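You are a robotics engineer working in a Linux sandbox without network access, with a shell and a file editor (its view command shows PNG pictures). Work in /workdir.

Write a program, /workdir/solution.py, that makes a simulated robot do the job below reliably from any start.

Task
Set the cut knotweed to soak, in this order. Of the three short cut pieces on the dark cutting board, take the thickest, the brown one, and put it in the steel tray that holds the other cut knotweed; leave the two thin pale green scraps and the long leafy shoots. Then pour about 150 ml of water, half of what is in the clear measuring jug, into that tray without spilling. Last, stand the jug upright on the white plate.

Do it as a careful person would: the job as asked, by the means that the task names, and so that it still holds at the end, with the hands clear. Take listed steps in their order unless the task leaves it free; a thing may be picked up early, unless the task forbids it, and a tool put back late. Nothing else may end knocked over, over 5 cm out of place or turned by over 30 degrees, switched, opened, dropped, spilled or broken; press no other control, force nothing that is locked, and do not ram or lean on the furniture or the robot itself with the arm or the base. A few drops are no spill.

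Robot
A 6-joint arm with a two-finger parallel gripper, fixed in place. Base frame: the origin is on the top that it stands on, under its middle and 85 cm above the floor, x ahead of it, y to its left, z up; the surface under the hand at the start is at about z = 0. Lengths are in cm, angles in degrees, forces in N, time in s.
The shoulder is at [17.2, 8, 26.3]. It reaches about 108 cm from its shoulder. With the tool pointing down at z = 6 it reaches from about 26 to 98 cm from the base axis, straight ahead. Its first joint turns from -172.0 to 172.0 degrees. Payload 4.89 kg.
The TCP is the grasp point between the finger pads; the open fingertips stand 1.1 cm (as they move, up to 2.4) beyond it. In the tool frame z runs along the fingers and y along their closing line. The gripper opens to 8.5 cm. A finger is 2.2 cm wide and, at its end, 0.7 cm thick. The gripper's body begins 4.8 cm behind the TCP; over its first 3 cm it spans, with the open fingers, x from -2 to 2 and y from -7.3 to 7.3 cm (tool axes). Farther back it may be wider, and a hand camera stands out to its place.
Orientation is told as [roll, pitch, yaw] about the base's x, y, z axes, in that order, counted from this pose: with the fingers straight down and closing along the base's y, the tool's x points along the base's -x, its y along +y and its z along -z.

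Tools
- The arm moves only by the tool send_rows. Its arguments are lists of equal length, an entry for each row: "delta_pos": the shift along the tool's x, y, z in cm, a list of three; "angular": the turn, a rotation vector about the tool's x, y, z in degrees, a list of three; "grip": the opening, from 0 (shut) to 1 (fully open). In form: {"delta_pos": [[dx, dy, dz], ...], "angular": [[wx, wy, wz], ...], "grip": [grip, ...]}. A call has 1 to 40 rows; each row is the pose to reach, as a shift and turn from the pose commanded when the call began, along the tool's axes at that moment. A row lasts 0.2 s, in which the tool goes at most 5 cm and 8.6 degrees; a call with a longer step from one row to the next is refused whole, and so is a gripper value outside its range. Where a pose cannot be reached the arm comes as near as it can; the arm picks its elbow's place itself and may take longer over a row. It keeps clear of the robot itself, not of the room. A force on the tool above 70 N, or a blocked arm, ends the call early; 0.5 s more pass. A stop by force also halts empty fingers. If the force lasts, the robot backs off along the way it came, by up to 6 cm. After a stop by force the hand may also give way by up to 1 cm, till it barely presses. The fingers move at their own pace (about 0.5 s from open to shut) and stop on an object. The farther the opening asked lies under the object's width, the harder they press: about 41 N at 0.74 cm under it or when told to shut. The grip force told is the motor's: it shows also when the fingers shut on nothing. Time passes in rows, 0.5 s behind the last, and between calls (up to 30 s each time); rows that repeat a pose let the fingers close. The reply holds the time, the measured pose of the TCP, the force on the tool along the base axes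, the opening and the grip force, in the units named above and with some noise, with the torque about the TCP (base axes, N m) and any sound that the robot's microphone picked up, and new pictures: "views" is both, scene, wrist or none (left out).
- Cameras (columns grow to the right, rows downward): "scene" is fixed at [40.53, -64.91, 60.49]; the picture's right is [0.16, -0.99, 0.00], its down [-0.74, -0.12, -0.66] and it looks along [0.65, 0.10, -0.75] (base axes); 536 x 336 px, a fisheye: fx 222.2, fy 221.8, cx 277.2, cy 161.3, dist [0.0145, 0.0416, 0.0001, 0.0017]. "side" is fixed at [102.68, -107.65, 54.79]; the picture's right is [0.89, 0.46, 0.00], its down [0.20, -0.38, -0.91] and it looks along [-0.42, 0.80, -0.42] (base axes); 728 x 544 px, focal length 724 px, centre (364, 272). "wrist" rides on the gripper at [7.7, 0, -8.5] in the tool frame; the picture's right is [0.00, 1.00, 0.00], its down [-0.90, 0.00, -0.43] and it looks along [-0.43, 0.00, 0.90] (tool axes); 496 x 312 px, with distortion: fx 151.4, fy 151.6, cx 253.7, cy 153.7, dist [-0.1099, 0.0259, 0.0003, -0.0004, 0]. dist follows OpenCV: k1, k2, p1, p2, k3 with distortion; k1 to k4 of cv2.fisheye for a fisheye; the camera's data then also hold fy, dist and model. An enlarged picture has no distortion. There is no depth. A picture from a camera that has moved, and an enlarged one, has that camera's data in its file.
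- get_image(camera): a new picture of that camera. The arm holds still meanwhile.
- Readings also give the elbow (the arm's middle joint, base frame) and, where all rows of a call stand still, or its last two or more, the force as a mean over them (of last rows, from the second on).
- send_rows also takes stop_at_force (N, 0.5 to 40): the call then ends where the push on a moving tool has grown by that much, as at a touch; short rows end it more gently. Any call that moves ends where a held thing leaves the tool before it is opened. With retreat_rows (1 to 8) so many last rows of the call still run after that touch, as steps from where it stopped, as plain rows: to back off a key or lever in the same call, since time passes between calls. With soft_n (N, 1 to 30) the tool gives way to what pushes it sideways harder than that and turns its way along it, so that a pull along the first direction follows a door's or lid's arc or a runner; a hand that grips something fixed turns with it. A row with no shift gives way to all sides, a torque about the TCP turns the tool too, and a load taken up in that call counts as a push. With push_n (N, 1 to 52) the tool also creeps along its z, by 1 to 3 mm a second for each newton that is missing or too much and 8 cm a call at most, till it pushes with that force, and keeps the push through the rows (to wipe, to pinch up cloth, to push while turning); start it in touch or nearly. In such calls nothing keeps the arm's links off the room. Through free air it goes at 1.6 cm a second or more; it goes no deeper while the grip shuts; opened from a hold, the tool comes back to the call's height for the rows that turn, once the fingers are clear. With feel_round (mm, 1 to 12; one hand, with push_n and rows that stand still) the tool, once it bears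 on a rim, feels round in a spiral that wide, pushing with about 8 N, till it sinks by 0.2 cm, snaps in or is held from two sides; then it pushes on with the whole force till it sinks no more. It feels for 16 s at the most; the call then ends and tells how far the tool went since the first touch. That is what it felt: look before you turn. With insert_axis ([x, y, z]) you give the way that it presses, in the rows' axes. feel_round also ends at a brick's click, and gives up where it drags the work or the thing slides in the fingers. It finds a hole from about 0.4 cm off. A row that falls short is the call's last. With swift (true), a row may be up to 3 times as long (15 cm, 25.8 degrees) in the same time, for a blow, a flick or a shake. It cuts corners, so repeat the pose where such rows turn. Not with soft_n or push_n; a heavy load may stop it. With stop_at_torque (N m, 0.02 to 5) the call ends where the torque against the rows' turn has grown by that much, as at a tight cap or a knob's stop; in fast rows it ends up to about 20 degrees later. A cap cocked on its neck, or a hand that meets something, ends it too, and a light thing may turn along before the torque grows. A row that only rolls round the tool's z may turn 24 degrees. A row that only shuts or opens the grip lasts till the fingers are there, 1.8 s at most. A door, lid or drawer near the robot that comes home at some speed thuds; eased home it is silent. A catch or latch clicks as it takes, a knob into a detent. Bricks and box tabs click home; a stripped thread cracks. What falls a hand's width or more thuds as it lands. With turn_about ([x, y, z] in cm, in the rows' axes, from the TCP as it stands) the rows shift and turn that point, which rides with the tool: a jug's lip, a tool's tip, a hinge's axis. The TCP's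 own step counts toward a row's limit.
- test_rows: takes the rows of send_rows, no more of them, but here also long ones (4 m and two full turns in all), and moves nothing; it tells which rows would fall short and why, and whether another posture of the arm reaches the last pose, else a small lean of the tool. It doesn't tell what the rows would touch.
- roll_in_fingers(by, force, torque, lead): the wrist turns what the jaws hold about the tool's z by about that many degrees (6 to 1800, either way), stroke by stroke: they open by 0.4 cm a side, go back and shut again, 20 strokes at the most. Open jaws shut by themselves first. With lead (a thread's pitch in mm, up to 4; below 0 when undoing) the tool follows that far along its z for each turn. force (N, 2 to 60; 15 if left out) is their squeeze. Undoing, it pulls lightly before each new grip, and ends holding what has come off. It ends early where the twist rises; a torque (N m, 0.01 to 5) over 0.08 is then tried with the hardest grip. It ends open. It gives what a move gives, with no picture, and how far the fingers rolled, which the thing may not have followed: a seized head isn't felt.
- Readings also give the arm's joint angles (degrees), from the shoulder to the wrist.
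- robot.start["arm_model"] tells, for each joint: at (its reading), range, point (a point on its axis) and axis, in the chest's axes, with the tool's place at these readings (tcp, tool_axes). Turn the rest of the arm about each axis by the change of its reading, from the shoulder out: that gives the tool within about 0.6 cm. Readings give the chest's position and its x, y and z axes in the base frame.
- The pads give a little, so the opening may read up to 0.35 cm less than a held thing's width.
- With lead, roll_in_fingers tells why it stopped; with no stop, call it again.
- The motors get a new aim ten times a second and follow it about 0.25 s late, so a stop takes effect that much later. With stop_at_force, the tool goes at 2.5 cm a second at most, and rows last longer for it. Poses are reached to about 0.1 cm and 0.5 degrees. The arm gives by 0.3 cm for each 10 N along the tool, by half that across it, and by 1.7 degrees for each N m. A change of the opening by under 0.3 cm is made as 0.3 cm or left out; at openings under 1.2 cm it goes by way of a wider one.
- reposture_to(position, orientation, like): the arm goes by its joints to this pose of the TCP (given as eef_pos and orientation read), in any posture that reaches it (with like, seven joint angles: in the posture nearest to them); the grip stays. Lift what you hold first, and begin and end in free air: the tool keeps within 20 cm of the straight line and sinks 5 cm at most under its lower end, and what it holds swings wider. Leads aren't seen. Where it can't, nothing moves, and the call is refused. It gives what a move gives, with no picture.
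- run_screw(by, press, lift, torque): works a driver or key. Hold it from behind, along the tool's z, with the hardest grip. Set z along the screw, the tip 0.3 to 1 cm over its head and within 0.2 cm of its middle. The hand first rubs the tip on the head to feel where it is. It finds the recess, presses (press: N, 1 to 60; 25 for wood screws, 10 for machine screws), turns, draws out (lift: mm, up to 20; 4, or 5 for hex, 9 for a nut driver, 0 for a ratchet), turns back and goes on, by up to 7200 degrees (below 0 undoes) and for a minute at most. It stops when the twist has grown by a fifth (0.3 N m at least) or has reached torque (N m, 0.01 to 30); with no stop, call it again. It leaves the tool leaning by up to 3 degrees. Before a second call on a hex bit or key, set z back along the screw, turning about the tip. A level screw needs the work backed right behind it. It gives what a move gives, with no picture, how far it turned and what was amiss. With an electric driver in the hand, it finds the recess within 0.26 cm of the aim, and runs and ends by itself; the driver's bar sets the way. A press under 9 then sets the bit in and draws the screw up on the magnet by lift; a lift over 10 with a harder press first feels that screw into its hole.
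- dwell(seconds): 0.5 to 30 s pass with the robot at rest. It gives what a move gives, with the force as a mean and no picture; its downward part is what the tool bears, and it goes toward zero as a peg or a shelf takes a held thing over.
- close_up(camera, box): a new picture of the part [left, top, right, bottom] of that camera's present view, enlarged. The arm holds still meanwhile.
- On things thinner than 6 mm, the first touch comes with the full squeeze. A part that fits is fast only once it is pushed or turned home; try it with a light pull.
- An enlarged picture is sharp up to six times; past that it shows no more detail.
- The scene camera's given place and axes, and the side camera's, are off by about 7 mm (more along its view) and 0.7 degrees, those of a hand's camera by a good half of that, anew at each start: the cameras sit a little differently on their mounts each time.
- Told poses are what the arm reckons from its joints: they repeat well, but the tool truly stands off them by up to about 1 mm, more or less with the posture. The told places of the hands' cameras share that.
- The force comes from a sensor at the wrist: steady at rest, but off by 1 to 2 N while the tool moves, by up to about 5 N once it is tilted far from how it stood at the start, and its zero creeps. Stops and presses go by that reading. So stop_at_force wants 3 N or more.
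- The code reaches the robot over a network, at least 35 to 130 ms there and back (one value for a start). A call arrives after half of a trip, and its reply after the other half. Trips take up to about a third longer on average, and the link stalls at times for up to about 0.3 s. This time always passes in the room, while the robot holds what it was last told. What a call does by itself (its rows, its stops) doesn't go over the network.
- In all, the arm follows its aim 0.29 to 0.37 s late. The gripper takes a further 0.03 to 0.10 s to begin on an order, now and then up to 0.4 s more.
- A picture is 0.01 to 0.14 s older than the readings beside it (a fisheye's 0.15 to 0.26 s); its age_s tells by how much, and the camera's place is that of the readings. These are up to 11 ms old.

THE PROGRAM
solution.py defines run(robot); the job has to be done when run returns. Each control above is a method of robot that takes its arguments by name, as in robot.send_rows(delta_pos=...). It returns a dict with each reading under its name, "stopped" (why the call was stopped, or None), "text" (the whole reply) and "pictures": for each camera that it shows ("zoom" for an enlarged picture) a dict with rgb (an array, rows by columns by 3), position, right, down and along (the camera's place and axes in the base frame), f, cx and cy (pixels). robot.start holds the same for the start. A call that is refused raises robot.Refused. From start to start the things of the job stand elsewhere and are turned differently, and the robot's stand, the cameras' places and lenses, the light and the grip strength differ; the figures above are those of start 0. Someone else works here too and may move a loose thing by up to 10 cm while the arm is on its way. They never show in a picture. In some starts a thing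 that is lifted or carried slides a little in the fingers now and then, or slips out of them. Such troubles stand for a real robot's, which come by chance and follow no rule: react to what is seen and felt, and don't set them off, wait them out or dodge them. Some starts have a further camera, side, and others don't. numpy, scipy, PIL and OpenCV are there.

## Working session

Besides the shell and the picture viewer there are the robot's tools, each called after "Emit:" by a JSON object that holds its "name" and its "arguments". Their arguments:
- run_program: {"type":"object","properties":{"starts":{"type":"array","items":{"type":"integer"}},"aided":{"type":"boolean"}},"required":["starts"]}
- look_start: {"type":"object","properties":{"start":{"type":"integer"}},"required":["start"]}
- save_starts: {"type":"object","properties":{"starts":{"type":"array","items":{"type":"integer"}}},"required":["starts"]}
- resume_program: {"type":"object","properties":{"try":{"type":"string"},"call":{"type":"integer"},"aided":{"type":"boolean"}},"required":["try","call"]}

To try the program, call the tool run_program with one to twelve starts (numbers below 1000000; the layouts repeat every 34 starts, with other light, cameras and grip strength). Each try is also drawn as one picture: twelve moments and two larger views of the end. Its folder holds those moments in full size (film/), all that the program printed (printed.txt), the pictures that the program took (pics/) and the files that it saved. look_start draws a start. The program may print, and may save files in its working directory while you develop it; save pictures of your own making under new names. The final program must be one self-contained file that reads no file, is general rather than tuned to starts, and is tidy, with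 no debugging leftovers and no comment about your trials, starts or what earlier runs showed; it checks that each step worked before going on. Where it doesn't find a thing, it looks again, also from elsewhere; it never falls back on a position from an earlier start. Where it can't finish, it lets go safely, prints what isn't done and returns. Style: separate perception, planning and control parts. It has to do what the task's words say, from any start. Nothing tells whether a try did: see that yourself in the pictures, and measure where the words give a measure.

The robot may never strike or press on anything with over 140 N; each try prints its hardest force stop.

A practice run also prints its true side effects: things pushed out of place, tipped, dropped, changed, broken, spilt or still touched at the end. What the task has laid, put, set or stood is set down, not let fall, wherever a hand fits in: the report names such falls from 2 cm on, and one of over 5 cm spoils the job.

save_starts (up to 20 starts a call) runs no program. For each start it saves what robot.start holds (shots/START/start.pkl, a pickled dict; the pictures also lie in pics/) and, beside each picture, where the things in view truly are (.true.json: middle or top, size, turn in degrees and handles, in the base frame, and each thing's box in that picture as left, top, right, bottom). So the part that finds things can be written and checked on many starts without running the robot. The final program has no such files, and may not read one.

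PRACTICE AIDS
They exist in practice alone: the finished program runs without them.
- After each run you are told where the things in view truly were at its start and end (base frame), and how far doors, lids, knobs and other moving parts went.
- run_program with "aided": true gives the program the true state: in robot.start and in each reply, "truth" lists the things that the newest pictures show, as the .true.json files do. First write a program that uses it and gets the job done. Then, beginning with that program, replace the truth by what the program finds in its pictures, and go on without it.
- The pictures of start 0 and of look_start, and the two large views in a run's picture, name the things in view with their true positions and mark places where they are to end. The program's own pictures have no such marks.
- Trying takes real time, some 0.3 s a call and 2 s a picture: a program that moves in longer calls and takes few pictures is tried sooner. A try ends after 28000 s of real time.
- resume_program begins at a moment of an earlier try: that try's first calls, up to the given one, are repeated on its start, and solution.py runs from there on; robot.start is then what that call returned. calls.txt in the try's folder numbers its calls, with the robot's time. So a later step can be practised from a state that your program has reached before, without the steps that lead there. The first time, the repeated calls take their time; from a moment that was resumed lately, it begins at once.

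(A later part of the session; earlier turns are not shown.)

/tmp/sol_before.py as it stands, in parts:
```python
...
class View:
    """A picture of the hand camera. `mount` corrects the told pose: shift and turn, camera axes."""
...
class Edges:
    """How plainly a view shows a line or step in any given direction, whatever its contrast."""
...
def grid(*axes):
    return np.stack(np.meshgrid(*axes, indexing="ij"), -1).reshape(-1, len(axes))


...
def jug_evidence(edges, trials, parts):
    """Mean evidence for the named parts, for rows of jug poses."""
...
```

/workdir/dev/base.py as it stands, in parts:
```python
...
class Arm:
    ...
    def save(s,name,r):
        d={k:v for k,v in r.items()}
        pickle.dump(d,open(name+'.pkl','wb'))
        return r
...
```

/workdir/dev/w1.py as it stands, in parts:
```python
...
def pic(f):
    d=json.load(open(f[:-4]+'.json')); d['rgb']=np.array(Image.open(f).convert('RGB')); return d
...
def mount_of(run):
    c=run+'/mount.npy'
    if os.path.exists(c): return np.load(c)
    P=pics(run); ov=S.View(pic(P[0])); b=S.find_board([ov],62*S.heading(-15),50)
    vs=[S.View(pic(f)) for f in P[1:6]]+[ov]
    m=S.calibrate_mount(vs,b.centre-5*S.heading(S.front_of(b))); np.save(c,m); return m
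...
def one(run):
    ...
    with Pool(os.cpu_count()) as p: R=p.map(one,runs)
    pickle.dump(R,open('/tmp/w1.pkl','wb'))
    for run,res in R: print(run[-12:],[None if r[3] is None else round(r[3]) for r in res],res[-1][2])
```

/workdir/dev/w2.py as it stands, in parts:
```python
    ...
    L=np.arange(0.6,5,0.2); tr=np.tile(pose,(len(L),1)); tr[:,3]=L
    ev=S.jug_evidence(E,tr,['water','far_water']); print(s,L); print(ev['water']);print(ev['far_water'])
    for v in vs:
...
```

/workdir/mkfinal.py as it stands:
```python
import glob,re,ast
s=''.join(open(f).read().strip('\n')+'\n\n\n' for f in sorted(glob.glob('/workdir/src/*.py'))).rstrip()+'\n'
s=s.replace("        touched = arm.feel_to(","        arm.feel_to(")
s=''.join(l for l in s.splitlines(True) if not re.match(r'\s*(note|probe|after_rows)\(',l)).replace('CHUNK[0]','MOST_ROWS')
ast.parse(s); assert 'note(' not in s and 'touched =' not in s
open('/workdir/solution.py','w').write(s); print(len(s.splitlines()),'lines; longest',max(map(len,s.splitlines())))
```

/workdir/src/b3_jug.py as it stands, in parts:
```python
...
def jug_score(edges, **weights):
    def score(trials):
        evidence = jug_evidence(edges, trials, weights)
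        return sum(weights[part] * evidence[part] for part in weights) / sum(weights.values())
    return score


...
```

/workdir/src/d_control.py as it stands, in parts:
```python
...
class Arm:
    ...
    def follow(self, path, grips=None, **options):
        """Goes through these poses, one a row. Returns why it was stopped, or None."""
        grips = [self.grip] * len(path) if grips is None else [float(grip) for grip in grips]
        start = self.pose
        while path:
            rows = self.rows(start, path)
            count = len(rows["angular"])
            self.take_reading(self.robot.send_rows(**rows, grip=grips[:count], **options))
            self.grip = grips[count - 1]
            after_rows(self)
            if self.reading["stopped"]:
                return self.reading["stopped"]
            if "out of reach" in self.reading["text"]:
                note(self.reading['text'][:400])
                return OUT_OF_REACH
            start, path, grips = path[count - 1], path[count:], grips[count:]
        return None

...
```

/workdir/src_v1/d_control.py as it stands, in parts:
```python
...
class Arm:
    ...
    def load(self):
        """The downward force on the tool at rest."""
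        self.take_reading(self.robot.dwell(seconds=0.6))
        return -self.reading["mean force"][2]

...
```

View /tmp/w.png

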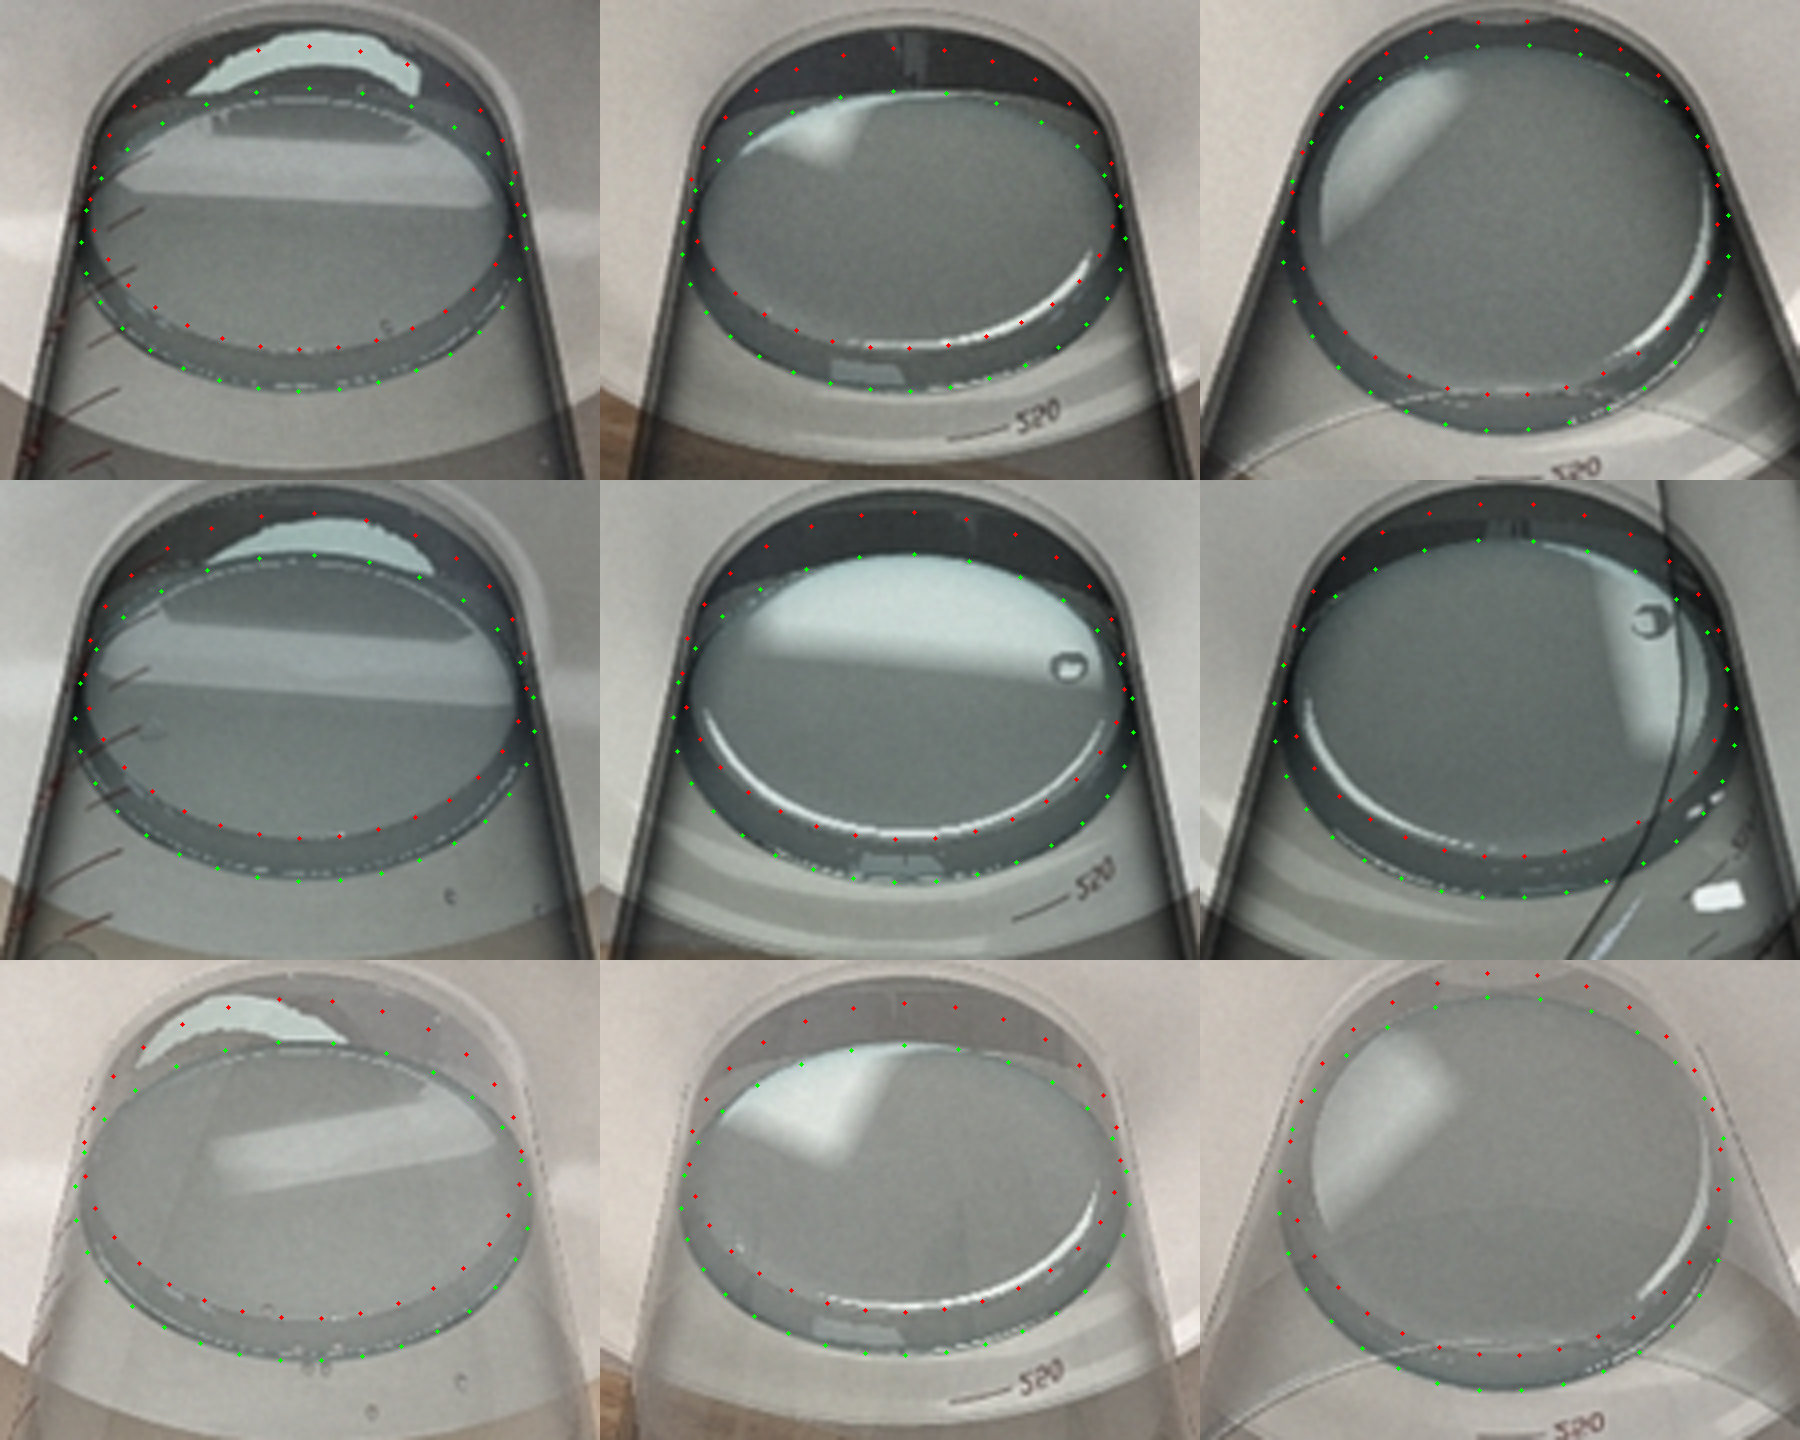

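```bash
cd /workdir && cp solution.py dev/final_v23.py && cat runs/023_start110/calls.txt | tr '\n' ';' | sed 's/send_rows/r/g' && cat > solution.py <<'EOF'
import numpy as np
def show(r,t):
    T=r.get('truth') or []; T=T['things'] if isinstance(T,dict) else T
    for x in T:
        if x['name']=='knotweed piece': print(t,{k:v for k,v in x.items() if k not in('name','box','handles')})
def run(robot):
    for k in range(10):
        r=robot.get_image(camera='scene'); show(r,k)
        robot.dwell(seconds=1.0 if k<6 else 8.0)
EOF
```

```text
1 2.7 s r;2 2.8 s get_image;3 5.0 s r;4 5.2 s close_up;5 9.0 s r;6 9.1 s close_up;7 11.3 s r;8 11.5 s close_up;9 15.1 s r;10 15.3 s close_up;11 20.7 s r;12 22.3 s r;13 22.4 s close_up;14 28.1 s r;15 28.2 s close_up;16 31.2 s r;17 32.9 s r;18 33.0 s close_up;19 34.4 s r;20 37.0 s r;21 39.0 s r;22 40.2 s r;23 41.6 s r;24 46.5 s r;25 46.6 s get_image;26 48.3 s r;27 51.7 s r;28 53.5 s r;29 55.3 s r;30 56.9 s r;31 58.3 s r;32 58.5 s close_up;33 62.2 s r;34 63.3 s r;35 63.5 s get_image;36 65.9 s r;37 66.0 s get_image;38 68.8 s r;39 69.0 s close_up;40 72.4 s r;41 72.5 s close_up;42 74.9 s r;43 75.0 s close_up;44 77.3 s r;45 77.4 s get_image;46 78.7 s r;47 82.5 s r;48 84.9 s r;49 86.7 s r;50 88.7 s r;51 94.1 s r;52 97.1 s r;53 99.3 s r;54 101.5 s r;55 102.8 s r;56 107.4 s r;57 107.6 s close_up;58 111.0 s r;59 111.1 s close_up;60 113.5 s r;61 113.7 s close_up;62 118.0 s r;63 119.6 s reposture_to;64 122.8 s r;65 124.8 s r;66 125.0 s get_image;67 126.8 s r;68 130.6 s r;69 133.0 s r;70 136.6 s r;71 143.1 s r;72 143.2 s get_image;73 151.6 s r;74 160.6 s r;75 165.8 s r;76 171.4 s dwell;77 177.0 s r;78 184.6 s r;79 184.7 s get_image;80 191.0 s r;81 193.6 s r;82 198.0 s r;83 199.8 s r;84 202.2 s r;85 203.7 s r;86 207.9 s r;87 209.5 s reposture_to;88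 214.1 s r;89 216.0 s r;90 216.1 s close_up;91 219.5 s r;92 219.7 s close_up;93 222.1 s r;94 222.2 s close_up;95 224.0 s r;
```

Emit:
{"name": "resume_program", "arguments": {"try": "023_start110", "call": 95, "aided": true}}

```text
start 110: the program ran to its end; ended at 270 s after 20 calls; force stops 0; side effects: none; picture: runs/024_start110/film.png
truly, at the start (base frame, cm): knotweed piece middle [58.8, -23.8, 2.6], turned 101.0 degrees; steel tray middle [75.5, 0.5, 2.6], turned -52.0 degrees; measuring jug middle [70.5, -62.5, 7.3], turned 128.0 degrees; side plate middle [44.4, -46.2, 1.0], turned 127.0 degrees
truly, at the end (base frame, cm): knotweed piece middle [77.9, 5.1, 1.3], turned -44.0 degrees; steel tray middle [75.6, 0.5, 2.6], turned -52.0 degrees; measuring jug middle [45.8, -45.7, 7.9], turned 26.0 degrees; side plate middle [44.4, -46.2, 1.0], turned 127.0 degrees; thin knotweed offcut middle [58.2, -16.8, 2.3], turned 126.0 degrees; knotweed stub middle [62.4, -18.6, 2.3], turned 143.0 degrees
truly, parts that move: induction plate heat dial turns from 210 (shut) to 0 (open) degrees: 210 at the start, 210 to 210 on the way, 210 at the end
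0 {'centre': [76.7, 4.7, 1.5], 'size': [4.9, 1.4, 1.4], 'yaw': 27.0, 'tilt': 62, 'foot_top_z': [0.2, 2.8]}
1 {'centre': [76.9, 3.7, 1.5], 'size': [4.9, 1.4, 1.4], 'yaw': -1.0, 'tilt': 95, 'foot_top_z': [0.5, 2.6]}
2 {'centre': [76.9, 3.7, 1.5], 'size': [4.9, 1.4, 1.4], 'yaw': -1.0, 'tilt': 95, 'foot_top_z': [0.5, 2.6]}
3 {'centre': [76.9, 3.7, 1.5], 'size': [4.9, 1.4, 1.4], 'yaw': -1.0, 'tilt': 95, 'foot_top_z': [0.5, 2.6]}
4 {'centre': [76.9, 3.7, 1.5], 'size': [4.9, 1.4, 1.4], 'yaw': -1.0, 'tilt': 95, 'foot_top_z': [0.5, 2.6]}
5 {'centre': [76.9, 3.7, 1.5], 'size': [4.9, 1.4, 1.4], 'yaw': -1.0, 'tilt': 95, 'foot_top_z': [0.5, 2.6]}
6 {'centre': [76.9, 3.7, 1.5], 'size': [4.9, 1.4, 1.4], 'yaw': -1.0, 'tilt': 95, 'foot_top_z': [0.5, 2.6]}
7 {'centre': [77.9, 5.1, 1.3], 'size': [4.9, 1.4, 1.4], 'yaw': -44.0, 'tilt': 98, 'foot_top_z': [0.4, 2.2]}
8 {'centre': [77.9, 5.1, 1.3], 'size': [4.9, 1.4, 1.4], 'yaw': -44.0, 'tilt': 98, 'foot_top_z': [0.4, 2.2]}
9 {'centre': [77.9, 5.1, 1.3], 'size': [4.9, 1.4, 1.4], 'yaw': -44.0, 'tilt': 98, 'foot_top_z': [0.4, 2.2]}
```

```bash
cd /workdir && cat > solution.py <<'EOF'
import numpy as np
last={}
def show(r,t):
    T=r.get('truth') or []; T=T['things'] if isinstance(T,dict) else T
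    for x in T:
        if x['name'] in('knotweed piece','steel tray') or t==0:
            v=(x['centre'],x['yaw'],x['tilt'])
            if last.get(x['name'])!=v and abs(x['centre'][0]-75.5)<13 and abs(x['centre'][1]-.5)<13: print(t,x['name'][:22],*v,x.get('foot_top_z'),x['size'] if t==0 else '')
            last[x['name']]=v
def run(robot):
    t=0
    for k in range(50):
        r=robot.get_image(camera='scene'); show(r,t)
        t=robot.dwell(seconds=0.5 if k<10 else 4.0)['time_s']
EOF
```

```text
(no output)
```

Emit:
{"name": "resume_program", "arguments": {"try": "023_start110", "call": 30, "aided": true}}

```text
start 110: the program ran to its end; ended at 262 s after 100 calls; force stops 0; side effects: none; picture: runs/025_start110/film.png
truly, at the start (base frame, cm): knotweed piece middle [58.8, -23.8, 2.6], turned 101.0 degrees; steel tray middle [75.5, 0.5, 2.6], turned -52.0 degrees; measuring jug middle [70.5, -62.5, 7.3], turned 128.0 degrees; side plate middle [44.4, -46.2, 1.0], turned 127.0 degrees
truly, at the end (base frame, cm): knotweed piece middle [76.0, 5.3, 1.5], turned 38.0 degrees; steel tray middle [75.5, 0.5, 2.6], turned -52.0 degrees; measuring jug middle [70.5, -62.5, 7.3], turned 128.0 degrees; side plate middle [44.4, -46.2, 1.0], turned 127.0 degrees; knotweed piece middle [78.4, -3.2, 3.4], turned -78.0 degrees; knotweed piece middle [74.1, -4.2, 2.6], turned -47.0 degrees; knotweed piece middle [78.9, -2.7, 1.9], turned -38.0 degrees; knotweed piece middle [78.5, -4.9, 2.2], turned -47.0 degrees; knotweed piece middle [82.8, -1.0, 1.4], turned -35.0 degrees; knotweed piece middle [75.3, -7.5, 2.6], turned -39.0 degrees; third length of the split knotweed shoot middle [63.4, -3.4, 2.6], turned 131.0 degrees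; second length of the split knotweed shoot middle [69.1, -9.1, 2.7], turned 139.0 degrees; fourth length of the split knotweed shoot middle [59.8, 1.2, 2.5], turned 123.0 degrees; fourth length of the slender knotweed shoot middle [62.5, -6.3, 2.5], turned 135.0 degrees; fifth length of the split knotweed shoot middle [58.0, 4.2, 2.4], turned 113.0 degrees; third length of the slender knotweed shoot middle [65.6, -9.8, 2.6], turned 130.0 degrees
3, -7.5, 2.6] -39.0 8 [1.9, 3.4] 
232.9 knotweed piece [76.0, 5.3, 1.5] 38.0 8 [0.5, 2.6] 
232.9 knotweed piece [78.4, -3.2, 3.4] -78.0 9 [2.3, 4.4] 
232.9 knotweed piece [74.1, -4.2, 2.6] -47.0 8 [1.8, 3.4] 
232.9 knotweed piece [78.9, -2.7, 1.9] -38.0 8 [1.0, 2.8] 
232.9 knotweed piece [78.5, -4.9, 2.2] -47.0 9 [1.4, 3.0] 
232.9 knotweed piece [82.8, -1.0, 1.4] -35.0 8 [0.4, 2.4] 
232.9 knotweed piece [75.3, -7.5, 2.6] -39.0 8 [1.9, 3.4] 
237.7 knotweed piece [76.0, 5.3, 1.5] 38.0 8 [0.5, 2.6] 
237.7 knotweed piece [78.4, -3.2, 3.4] -78.0 9 [2.3, 4.4] 
237.7 knotweed piece [74.1, -4.2, 2.6] -47.0 8 [1.8, 3.4] 
237.7 knotweed piece [78.9, -2.7, 1.9] -38.0 8 [1.0, 2.8] 
237.7 knotweed piece [78.5, -4.9, 2.2] -47.0 9 [1.4, 3.0] 
237.7 knotweed piece [82.8, -1.0, 1.4] -35.0 8 [0.4, 2.4] 
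237.7 knotweed piece [75.3, -7.5, 2.6] -39.0 8 [1.9, 3.4] 
242.5 knotweed piece [76.0, 5.3, 1.5] 38.0 8 [0.5, 2.6] 
242.5 knotweed piece [78.4, -3.2, 3.4] -78.0 9 [2.3, 4.4] 
242.5 knotweed piece [74.1, -4.2, 2.6] -47.0 8 [1.8, 3.4] 
242.5 knotweed piece [78.9, -2.7, 1.9] -38.0 8 [1.0, 2.8] 
242.5 knotweed piece [78.5, -4.9, 2.2] -47.0 9 [1.4, 3.0] 
242.5 knotweed piece [82.8, -1.0, 1.4] -35.0 8 [0.4, 2.4] 
242.5 knotweed piece [75.3, -7.5, 2.6] -39.0 8 [1.9, 3.4] 
247.4 knotweed piece [76.0, 5.3, 1.5] 38.0 8 [0.5, 2.6] 
247.4 knotweed piece [78.4, -3.2, 3.4] -78.0 9 [2.3, 4.4] 
247.4 knotweed piece [74.1, -4.2, 2.6] -47.0 8 [1.8, 3.4] 
247.4 knotweed piece [78.9, -2.7, 1.9] -38.0 8 [1.0, 2.8] 
247.4 knotweed piece [78.5, -4.9, 2.2] -47.0 9 [1.4, 3.0] 
247.4 knotweed piece [82.8, -1.0, 1.4] -35.0 8 [0.4, 2.4] 
247.4 knotweed piece [75.3, -7.5, 2.6] -39.0 8 [1.9, 3.4] 
252.2 knotweed piece [76.0, 5.3, 1.5] 38.0 8 [0.5, 2.6] 
252.2 knotweed piece [78.4, -3.2, 3.4] -78.0 9 [2.3, 4.4] 
252.2 knotweed piece [74.1, -4.2, 2.6] -47.0 8 [1.8, 3.4] 
252.2 knotweed piece [78.9, -2.7, 1.9] -38.0 8 [1.0, 2.8] 
252.2 knotweed piece [78.5, -4.9, 2.2] -47.0 9 [1.4, 3.0] 
252.2 knotweed piece [82.8, -1.0, 1.4] -35.0 8 [0.4, 2.4] 
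252.2 knotweed piece [75.3, -7.5, 2.6] -39.0 8 [1.9, 3.4] 
257.0 knotweed piece [76.0, 5.3, 1.5] 38.0 8 [0.5, 2.6] 
257.0 knotweed piece [78.4, -3.2, 3.4] -78.0 9 [2.3, 4.4] 
257.0 knotweed piece [74.1, -4.2, 2.6] -47.0 8 [1.8, 3.4] 
257.0 knotweed piece [78.9, -2.7, 1.9] -38.0 8 [1.0, 2.8] 
257.0 knotweed piece [78.5, -4.9, 2.2] -47.0 9 [1.4, 3.0] 
257.0 knotweed piece [82.8, -1.0, 1.4] -35.0 8 [0.4, 2.4] 
257.0 knotweed piece [75.3, -7.5, 2.6] -39.0 8 [1.9, 3.4]
```

```bash
cd /workdir && head -12 runs/025_start110/printed.txt; awk '$2=="knotweed" && $4 ~ /\[7[5-7]/ && $5+0>2' runs/025_start110/printed.txt | cut -d' ' -f2- | uniq -c; cat > solution.py <<'EOF'
import numpy as np
last={}
def show(r,t):
    T=r.get('truth') or []; T=T['things'] if isinstance(T,dict) else T
    seen={}
    for x in T:
        if x['name'] in('knotweed piece','steel tray'):
            n=x['name']+('*' if x['size'][0]==4.9 else str(x['size']))
            v=(x['centre'],x['yaw'],x['tilt'])
            if last.get(n)!=v: print(t,n,*v)
            last[n]=v
def run(robot):
    t=0
    for k in range(60):
        r=robot.get_image(camera='scene'); show(r,t)
        t=robot.dwell(seconds=0.5 if k<10 else 3.0)['time_s']
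EOF
```

```text
0 knotweed piece [76.0, 5.3, 1.5] 38.0 8 [0.5, 2.6] [4.9, 1.4, 1.4]
0 steel tray [75.5, 0.5, 2.6] -52.0 8 [-0.3, 5.5] [23.6, 19.7, 2.8]
0 knotweed piece [78.4, -3.2, 3.4] -78.0 9 [2.3, 4.4] [7.4, 1.4, 1.4]
0 knotweed piece [74.1, -4.2, 2.6] -47.0 8 [1.8, 3.4] [6.1, 1.4, 1.4]
0 knotweed piece [78.9, -2.7, 1.9] -38.0 8 [1.0, 2.8] [7.5, 1.4, 1.4]
0 knotweed piece [78.5, -4.9, 2.2] -47.0 9 [1.4, 3.0] [6.2, 1.4, 1.4]
0 knotweed piece [82.8, -1.0, 1.4] -35.0 8 [0.4, 2.4] [7.3, 1.5, 1.5]
0 knotweed piece [75.3, -7.5, 2.6] -39.0 8 [1.9, 3.4] [6.2, 1.1, 1.1]
0 third length of the sp [63.4, -3.4, 2.6] 131.0 0 [1.9, 3.2] [7.5, 1.3, 1.3]
0 second length of the s [69.1, -9.1, 2.7] 139.0 0 [1.9, 3.5] [8.6, 1.6, 1.6]
0 third length of the sl [65.6, -9.8, 2.6] 130.0 0 [1.9, 3.3] [5.5, 1.4, 1.4]
58.2 knotweed piece [76.0, 5.3, 1.5] 38.0 8 [0.5, 2.6] 
      1 knotweed piece [76.0, 5.3, 1.5] 38.0 8 [0.5, 2.6] [4.9, 1.4, 1.4]
     49 knotweed piece [76.0, 5.3, 1.5] 38.0 8 [0.5, 2.6] 
```

Emit:
{"name": "resume_program", "arguments": {"try": "023_start110", "call": 78, "aided": true}}

```text
start 110: the program ran to its end; ended at 388 s after 120 calls; force stops 0; side effects: jug is still touched; picture: runs/026_start110/film.png
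truly, at the start (base frame, cm): knotweed piece middle [58.8, -23.8, 2.6], turned 101.0 degrees; steel tray middle [75.5, 0.5, 2.6], turned -52.0 degrees; measuring jug middle [70.5, -62.5, 7.3], turned 128.0 degrees; side plate middle [44.4, -46.2, 1.0], turned 127.0 degrees
truly, at the end (base frame, cm): knotweed piece middle [77.0, 4.3, 1.5], turned 22.0 degrees; steel tray middle [75.6, 0.6, 2.6], turned -52.0 degrees; measuring jug middle [63.1, -18.4, 15.2], turned 26.0 degrees; side plate middle [44.4, -46.2, 1.0], turned 127.0 degrees; second length of the stout knotweed shoot middle [68.5, -16.3, 2.8], turned 127.0 degrees; second length of the slender knotweed shoot middle [69.7, -14.6, 2.7], turned 131.0 degrees; third length of the stout knotweed shoot middle [65.3, -12.1, 2.8], turned 130.0 degrees; second length of the split knotweed shoot middle [69.1, -9.1, 2.7], turned 139.0 degrees; butt end of the split knotweed shoot middle [76.5, -15.4, 2.8], turned 140.0 degrees; third length of the slender knotweed shoot middle [65.6, -9.8, 2.6], turned 130.0 degrees; butt end of the slender knotweed shoot middle [75.1, -20.1, 2.8], turned 140.0 degrees; butt end of the stout knotweed shoot middle [73.8, -21.5, 2.8], turned 141.0 degrees; knotweed piece middle [75.6, -7.3, 2.6], turned -39.0 degrees; knotweed stub middle [62.4, -18.6, 2.3], turned 143.0 degrees; fourth length of the stout knotweed shoot middle [61.9, -8.3, 2.8], turned 133.0 degrees; knotweed piece middle [74.4, -4.0, 2.6], turned -48.0 degrees
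truly, parts that move: induction plate heat dial turns from 210 (shut) to 0 (open) degrees: 210 at the start, 210 to 210 on the way, 210 at the end
0 knotweed piece* [76.7, 4.7, 1.5] 27.0 62
0 steel tray[23.6, 19.7, 2.8] [75.5, 0.5, 2.6] -52.0 8
0 knotweed piece[6.2, 1.1, 1.1] [75.4, -7.5, 2.6] -39.0 8
0 knotweed piece[6.1, 1.4, 1.4] [74.1, -4.2, 2.6] -47.0 8
205.0 knotweed piece[6.1, 1.4, 1.4] [74.2, -4.2, 2.6] -47.0 8
220.5 knotweed piece[6.2, 1.1, 1.1] [75.4, -7.4, 2.6] -39.0 8
224.2 knotweed piece* [76.7, 4.7, 1.5] 25.0 66
228.0 knotweed piece* [76.9, 4.4, 1.5] 24.0 63
235.7 knotweed piece[6.1, 1.4, 1.4] [74.2, -4.1, 2.6] -47.0 8
243.2 steel tray[23.6, 19.7, 2.8] [75.6, 0.5, 2.6] -52.0 8
250.8 knotweed piece[6.2, 1.1, 1.1] [75.5, -7.4, 2.6] -39.0 8
285.1 knotweed piece* [76.9, 4.4, 1.5] 23.0 63
292.7 knotweed piece[6.1, 1.4, 1.4] [74.3, -4.1, 2.6] -47.0 8
304.1 knotweed piece* [76.9, 4.3, 1.5] 22.0 63
304.1 steel tray[23.6, 19.7, 2.8] [75.6, 0.6, 2.6] -52.0 8
315.6 knotweed piece[6.1, 1.4, 1.4] [74.3, -4.1, 2.6] -48.0 8
323.1 knotweed piece* [77.0, 4.3, 1.5] 22.0 63
330.8 knotweed piece[6.2, 1.1, 1.1] [75.6, -7.4, 2.6] -39.0 8
353.6 knotweed piece[6.2, 1.1, 1.1] [75.6, -7.3, 2.6] -39.0 8
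376.4 knotweed piece[6.1, 1.4, 1.4] [74.3, -4.0, 2.6] -48.0 8
384.0 knotweed piece[6.1, 1.4, 1.4] [74.4, -4.0, 2.6] -48.0 8
```

```bash
cd /workdir && cat mkfake.py; head -30 dev/fake.py; grep -n "def piece_place" -A12 src/c_plan.py; grep -n "def set_piece_down" -A10 src/e_job.py; grep -n "def fit_jug" -A22 src/b3_jug.py
```

```text
import sys,pickle,os
P=pickle.load(open('/workdir/dev/layouts.pkl','rb'))
plan=[(P[int(a.split(':')[0])%34]['measuring jug']['centre'],a.split(':')[1].replace(',',' ')) for a in sys.argv[1:]]
os.system('sh /workdir/mk.sh'); open('/workdir/solution.py','a').write(open('/workdir/dev/fake.py').read()+'PLAN=%r\n'%plan)

MODE=set(); USED=set()
def once(k):
    if k in MODE and k not in USED: USED.add(k); note('FAKE',k); return True
def wrapm(name,fn):
    old=getattr(Job,name); setattr(Job,name,lambda s,*a:fn(old,s,*a))
def f(old,s):
    p=old(s)
    if once('piece'): p=Piece(p.centre+[-3,-4,0],p.yaw+40)
    if once('tray0'): s.tray=Tray(s.tray.pose+[-5,5,0,0,0,0])
    return p
wrapm('locate_piece',f)
def f(old,s):
    j=old(s)
    if once('jug'): j=Jug(j.pose+[-4,3,0,0,0,0,0])
    return j
wrapm('locate_jug',f)
def f(old,s,grasp,widths,sure):
    if is_level(grasp[1]) and once('jug_late'):
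        d=-2.8*heading(s.jug.yaw); s.jug=s.jug.stood_at(s.jug.foot+d,s.jug.yaw); return old(s,(grasp[0]+d,grasp[1]),widths,True)
    if not is_level(grasp[1]) and once('rim_late'):
        d=np.array([-2.,1.5,0]); s.jug=s.jug.stood_at(s.jug.foot+d,s.jug.yaw); return old(s,(grasp[0]+d,grasp[1]),widths,True)
    return old(s,grasp,widths,sure)
wrapm('grip_jug',f)
def f(old,s):
    if once('tray'): s.tray=Tray(s.tray.pose+[4,-5,0,0,0,0])
    old(s)
    if once('plate'): s.plate=s.plate+[6,-6,0]
wrapm('pour_water',f)
_fp=find_plate
19:def piece_place(tray, contents, near_yaw):
20-    """The tool pose that lays the piece on a free, low part of the tray's floor, along its slope."""
21-    spots = grid(around(0, 5.0, 0.5), around(0, 3.5, 0.5))
22-    beyond = np.abs(spots[:, None] - contents[None, :, :2]) - [2.4, Piece.length / 2]
23-    room = np.linalg.norm(np.maximum(beyond, 0), axis=-1).min(1, initial=2.0)
24-    x, y = spots[np.argmax(room - spots @ tray.axes[2, :2] - 0.02 * np.abs(spots[:, 0]))]
25-    position = tray.floor_point(x, y) + tray.axes[:, 2] * (Piece.thickness / 2 + FINGERTIP - PIECE_GRIP)
26-    quarter = min((90, -90), key=lambda q: abs(wrap(tray.pose[2] + q - near_yaw)))
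27-    return position, tray.axes @ tool_down(quarter)
28-
29-
30-CARRY_HEIGHT = 8.0   # of the jug's foot, over the shoots and the tray
31-STANDOFF = 6.0       # a hand this far back from its grasp is clear of the jug
208:    def set_piece_down(self, pose):
209-        arm = self.arm
210-        arm.follow(path_between(arm.pose, raised(pose, 1.2), 1.5, 4.0))
211-        touched = arm.feel_to(raised(pose, -0.6), 0.12)
212-        note('piece down',touched,arm.pose[0]-pose[0],arm.opening,arm.reading['ft_force'])
213-        arm.set_opening(1.6, 2.0, 2.6)
214-        self.piece_home = None
215-        arm.move(raised(arm.pose, 7.0), step=2.0)
216-
217-    def put_piece_back(self):
218-        if self.carry_piece(self.piece_home):
129:def fit_jug(edges, guess, foot, yaws):
130-    """The jug standing at height `foot` near `guess` and turned to one of the `yaws`, or None."""
131-    trials = grid(around(guess[0], 3.0, 0.3), around(guess[1], 3.0, 0.3), [0.0],
132-                  np.arange(1.0, 6.6, 0.5), [foot], [0.0], [0.0])
133-    values = scores_of(jug_score(edges, water=1.0), trials)
134-    round_parts = jug_score(edges, water=1.0, sides=0.5, rim=0.5)
135-    tops = [climb(round_parts, trials[k], [0.2, 0.2, 0, 0.2, 0, 0, 0], 2) for k in np.argsort(-values)[:6]]
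136-    x, y, _, level = max(tops, key=lambda top: top[1])[0][:4]
137-    trials = grid([x], [y], yaws, [level], [foot], [0.0], [0.0])
138-    values = jug_score(edges, rim=1.5, handle=1.0)(trials)
139-    peaks = np.flatnonzero(values == ndimage.maximum_filter1d(values, 9, mode="wrap"))
140-    tops = [climb(whole_jug_score(edges), trials[k], [0.12, 0.12, 1.5, 0.12, 0, 0, 0], 3)
141-            for k in peaks[np.argsort(-values[peaks])][:3]]
142-    pose, value = max(tops, key=lambda top: top[1])
143-    rival = max((other for place, other in tops if abs(wrap(place[2] - pose[2])) > 8), default=0.0)
144-    note('jug',pose[:5],value,rival,Jug.volume(pose[3]))
145-    return Jug(pose) if value > 0.3 and value > rival + 0.025 else None
146-
147-
148-def jug_stayed(view, jug):
149-    """Whether the view shows the jug where it was."""
150-    pose, value = climb(whole_jug_score([Edges(view)]), jug.pose, [0.1, 0.1, 0, 0, 0, 0, 0], 2)
151-    note('jug stayed',(pose-jug.pose)[:3],value)
```

```bash
cd /workdir && python3 -c "
from PIL import Image
a=[Image.open('runs/023_start110/pics/%s.png'%n).convert('RGB') for n in ('016_zoom','040_zoom')]
im=Image.new('RGB',(1488,468))
for k,i in enumerate(a): im.paste(i.resize((744,468),Image.BICUBIC),(k*744,0))
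im.save('/tmp/w.png')" || ls runs/023_start110/pics | grep png
```

```text
000_scene.png
000_side.png
000_wrist.png
002_wrist.png
005_zoom.png
007_zoom.png
010_zoom.png
012_zoom.png
016_zoom.png
019_zoom.png
022_zoom.png
032_wrist.png
041_zoom.png
045_wrist.png
047_wrist.png
050_zoom.png
052_zoom.png
055_zoom.png
057_wrist.png
074_zoom.png
076_zoom.png
079_zoom.png
085_wrist.png
093_wrist.png
104_wrist.png
117_zoom.png
119_zoom.png
122_zoom.pngTraceback (most recent call last):
  File "<string>", line 3, in <module>
    a=[Image.open('runs/023_start110/pics/%s.png'%n).convert('RGB') for n in ('016_zoom','040_zoom')]
       ~~~~~~~~~~^^^^^^^^^^^^^^^^^^^^^^^^^^^^^^^^^^^
    fp = builtins.open(filename, "rb")
FileNotFoundError: [Errno 2] No such file or directory: 'runs/023_start110/pics/040_zoom.png'
```

View /tmp/w.png

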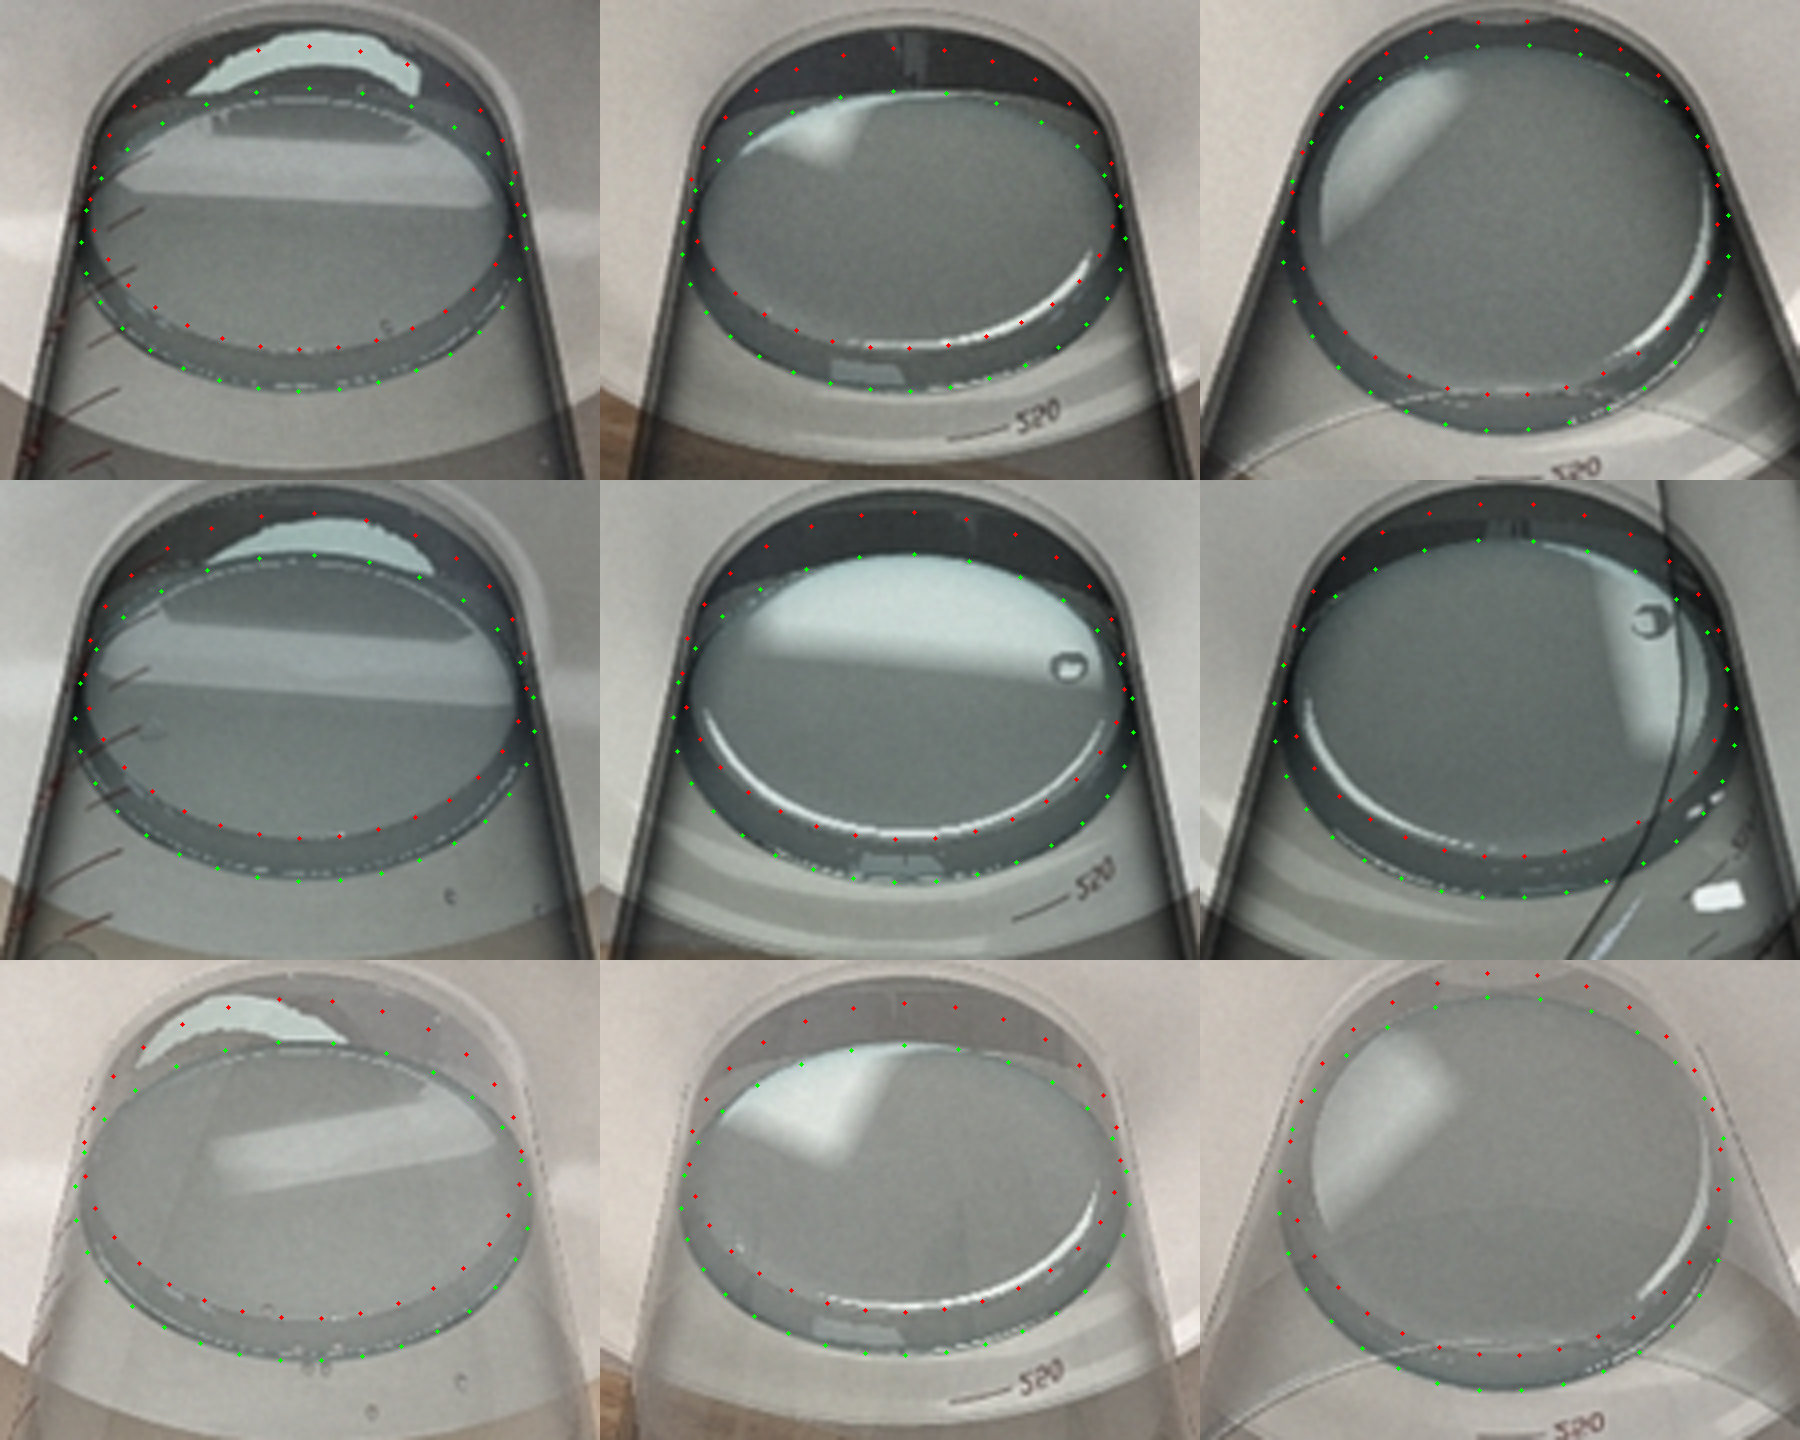

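```bash
cd /workdir && cat > dev/w3.py <<'EOF'
import os; os.environ.setdefault('SOL','/workdir/dev/final_v23.py')
import sys; sys.path.insert(0,'/workdir/dev')
from w1 import *
from scipy import ndimage
R=pickle.load(open('/tmp/w1.pkl','rb'))
L=np.arange(0.8,8.0,0.05); out={'full':[], 'half':[]}
for run,res in R:
    m=mount_of(run)
    for i,(t,g,pose,w) in enumerate(res):
        vs=[S.View(pic(f),m) for f in t]; E=[S.Edges(v) for v in vs]
        tr=np.tile(pose,(len(L),1)); tr[:,3]=L
        ev=S.jug_evidence(E,tr,['water','far_water'])
        out['half' if i==len(res)-1 else 'full'].append((ev['far_water'],ev['water']))
import cv2
im=np.full((600,1400,3),255,np.uint8)
for r,k in enumerate(out):
    for c in (0,1):
        for e in out[k]:
            cv2.polylines(im,[np.stack([c*700+L*85,r*300+280-e[c]*300],1).astype(np.int32)],False,(0,0,0),1,cv2.LINE_AA)
        for x in range(1,9): cv2.putText(im,str(x),(c*700+x*85,r*300+295),0,0.4,(255,0,0))
        for y in (0.2,0.4,0.6,0.8): cv2.putText(im,str(y),(c*700+5,int(r*300+280-y*300)),0,0.4,(255,0,0))
Image.fromarray(im).save('/tmp/w.png')
EOF
python3 dev/w3.py
```

```text
(no output)
```

View /tmp/w.png

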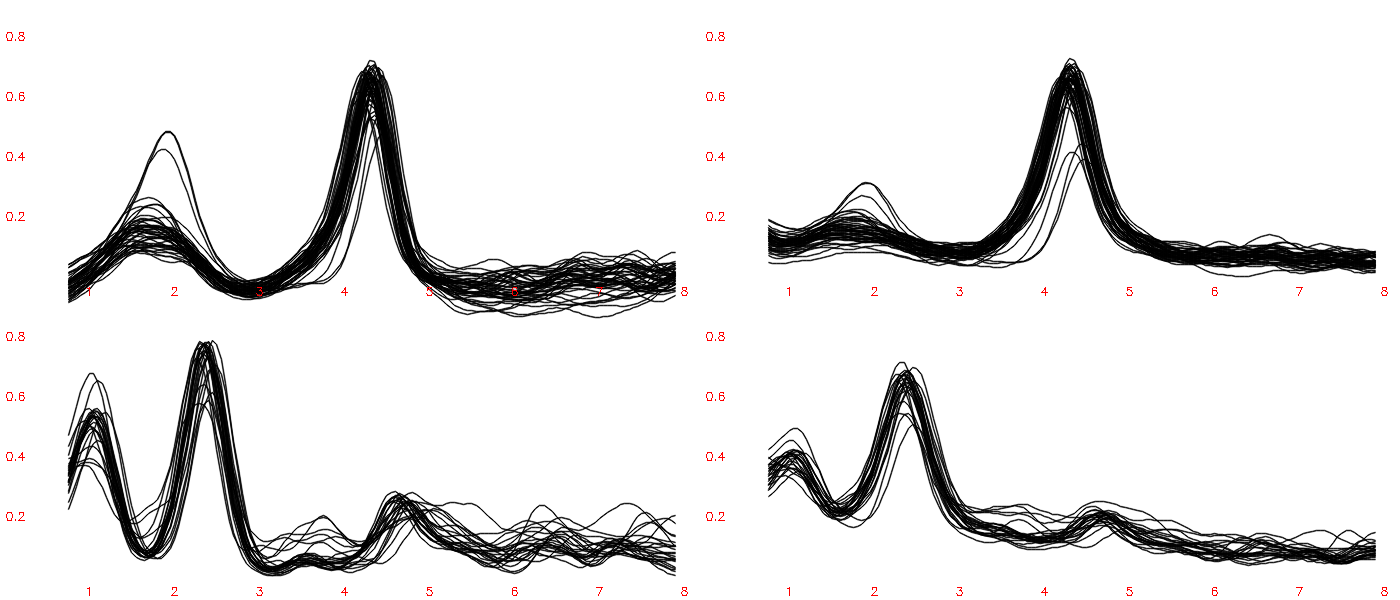

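```bash
cd /workdir && python3 - <<'EOF'
p='src/b3_jug.py'; s=open(p).read()
s=s.replace('''def fit_jug(edges, guess, foot, yaws):''','''def water_level(edges, x, y, foot):
    """The highest level with a plain edge: the jug's floor, seen through the water, makes a lower one."""
    levels = np.arange(0.8, 7.0, 0.05)
    values = jug_score(edges, water=1.0, far_water=1.0)(grid([x], [y], [0.0], levels, [foot], [0.0], [0.0]))
    plain = (values == ndimage.maximum_filter1d(values, 13)) & (values >= values.max() - 0.35 * abs(values.max()))
    return levels[plain][-1]


def fit_jug(edges, guess, foot, yaws):''')
s=s.replace('''    plain = (values == ndimage.maximum_filter1d(values, 13)) & (values >= values.max() - 0.35 * abs(values.max()))
    return levels[plain][-1]''','''    plain = (values == ndimage.maximum_filter1d(values, 13)) & (values > 0.65 * values.max())
    return levels[plain].max(initial=levels[0])''')
s=s.replace('''    x, y, _, level = max(tops, key=lambda top: top[1])[0][:4]
    trials = grid([x], [y], yaws, [level], [foot], [0.0], [0.0])''','''    x, y = max(tops, key=lambda top: top[1])[0][:2]
    trials = grid([x], [y], yaws, [water_level(edges, x, y, foot)], [foot], [0.0], [0.0])''')
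open(p,'w').write(s)
EOF
python3 mkfinal.py && OMP_NUM_THREADS=1 python3 dev/w1.py $PWD/runs/02[23]_start* | cut -c1-40; sed -n 30,80p dev/fake.py | tail -12
```

```text
1671 lines; longest 108
/022_start57 [305, 150] [ 53.47 -54.76  
/022_start58 [298, 298, 142] [ 34.26 -33
/022_start59 [299, 302, 149] [ 42.98 -46
/022_start60 [306, 303, 149] [ 50.63 -44
/022_start61 [305, 304, 153] [ 35.45 -35
/022_start62 [310, 308, 159] [ 37.95 -35
/022_start63 [303, 301, 147] [ 48.78 -41
/022_start64 [305, 307, 143] [ 42.04 -36
/022_start65 [303, 306, 157] [ 36.8  -33
/022_start66 [303, 149] [ 46.95 -46.49  
/022_start67 [301, 303, 303, 153] [ 40.0
/022_start68 [304, 307, 151] [ 41.88 -40
023_start105 [303, 305, 148] [ 31.49 -31
023_start107 [293, 293, 146] [ 45.05 -41
023_start108 [317, 157] [ 37.05 -38.57  
023_start110 [315, 311, 159] [ 44.36 -46
/023_start69 [311, 312, 153] [ 38.48 -37
/023_start70 [306, 308, 154] [ 61.09 -59
/023_start72 [298, 303, 149] [ 46.43 -48
/023_start75 [304, 313, 152] [ 32.43 -30
/023_start77 [297, 304, 150] [ 45.73 -44
/023_start78 [303, 305, 147] [ 46.19 -42
/023_start79 [303, 307, 305, 150] [ 42.2
def mv(a,pose,*x,**k):
    job=JOB[0] if JOB else None
    if job and job.piece_home is not None and k.get('ease') and once('piece_slip'):
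        _move(a,(a.pose[0]+0.25*(pose[0]-a.pose[0]),a.pose[1])); a.set_opening(2.6); a.set_opening(0.6)
    if job and job.hold is not None and not is_level(a.pose[1]) and a.pose[0][2]>14 and once('rim_slip'):
        a.set_opening(2.6); _move(a,raised(a.pose,5)); a.set_opening(0.0)
    return _move(a,pose,*x,**k)
Arm.move=mv
_run2=run
def run(robot):
    c=_truth(robot.start,'measuring jug')['centre']
    MODE.update(min(PLAN,key=lambda p:gap(p[0],c))[1].split()); _run2(robot)
```

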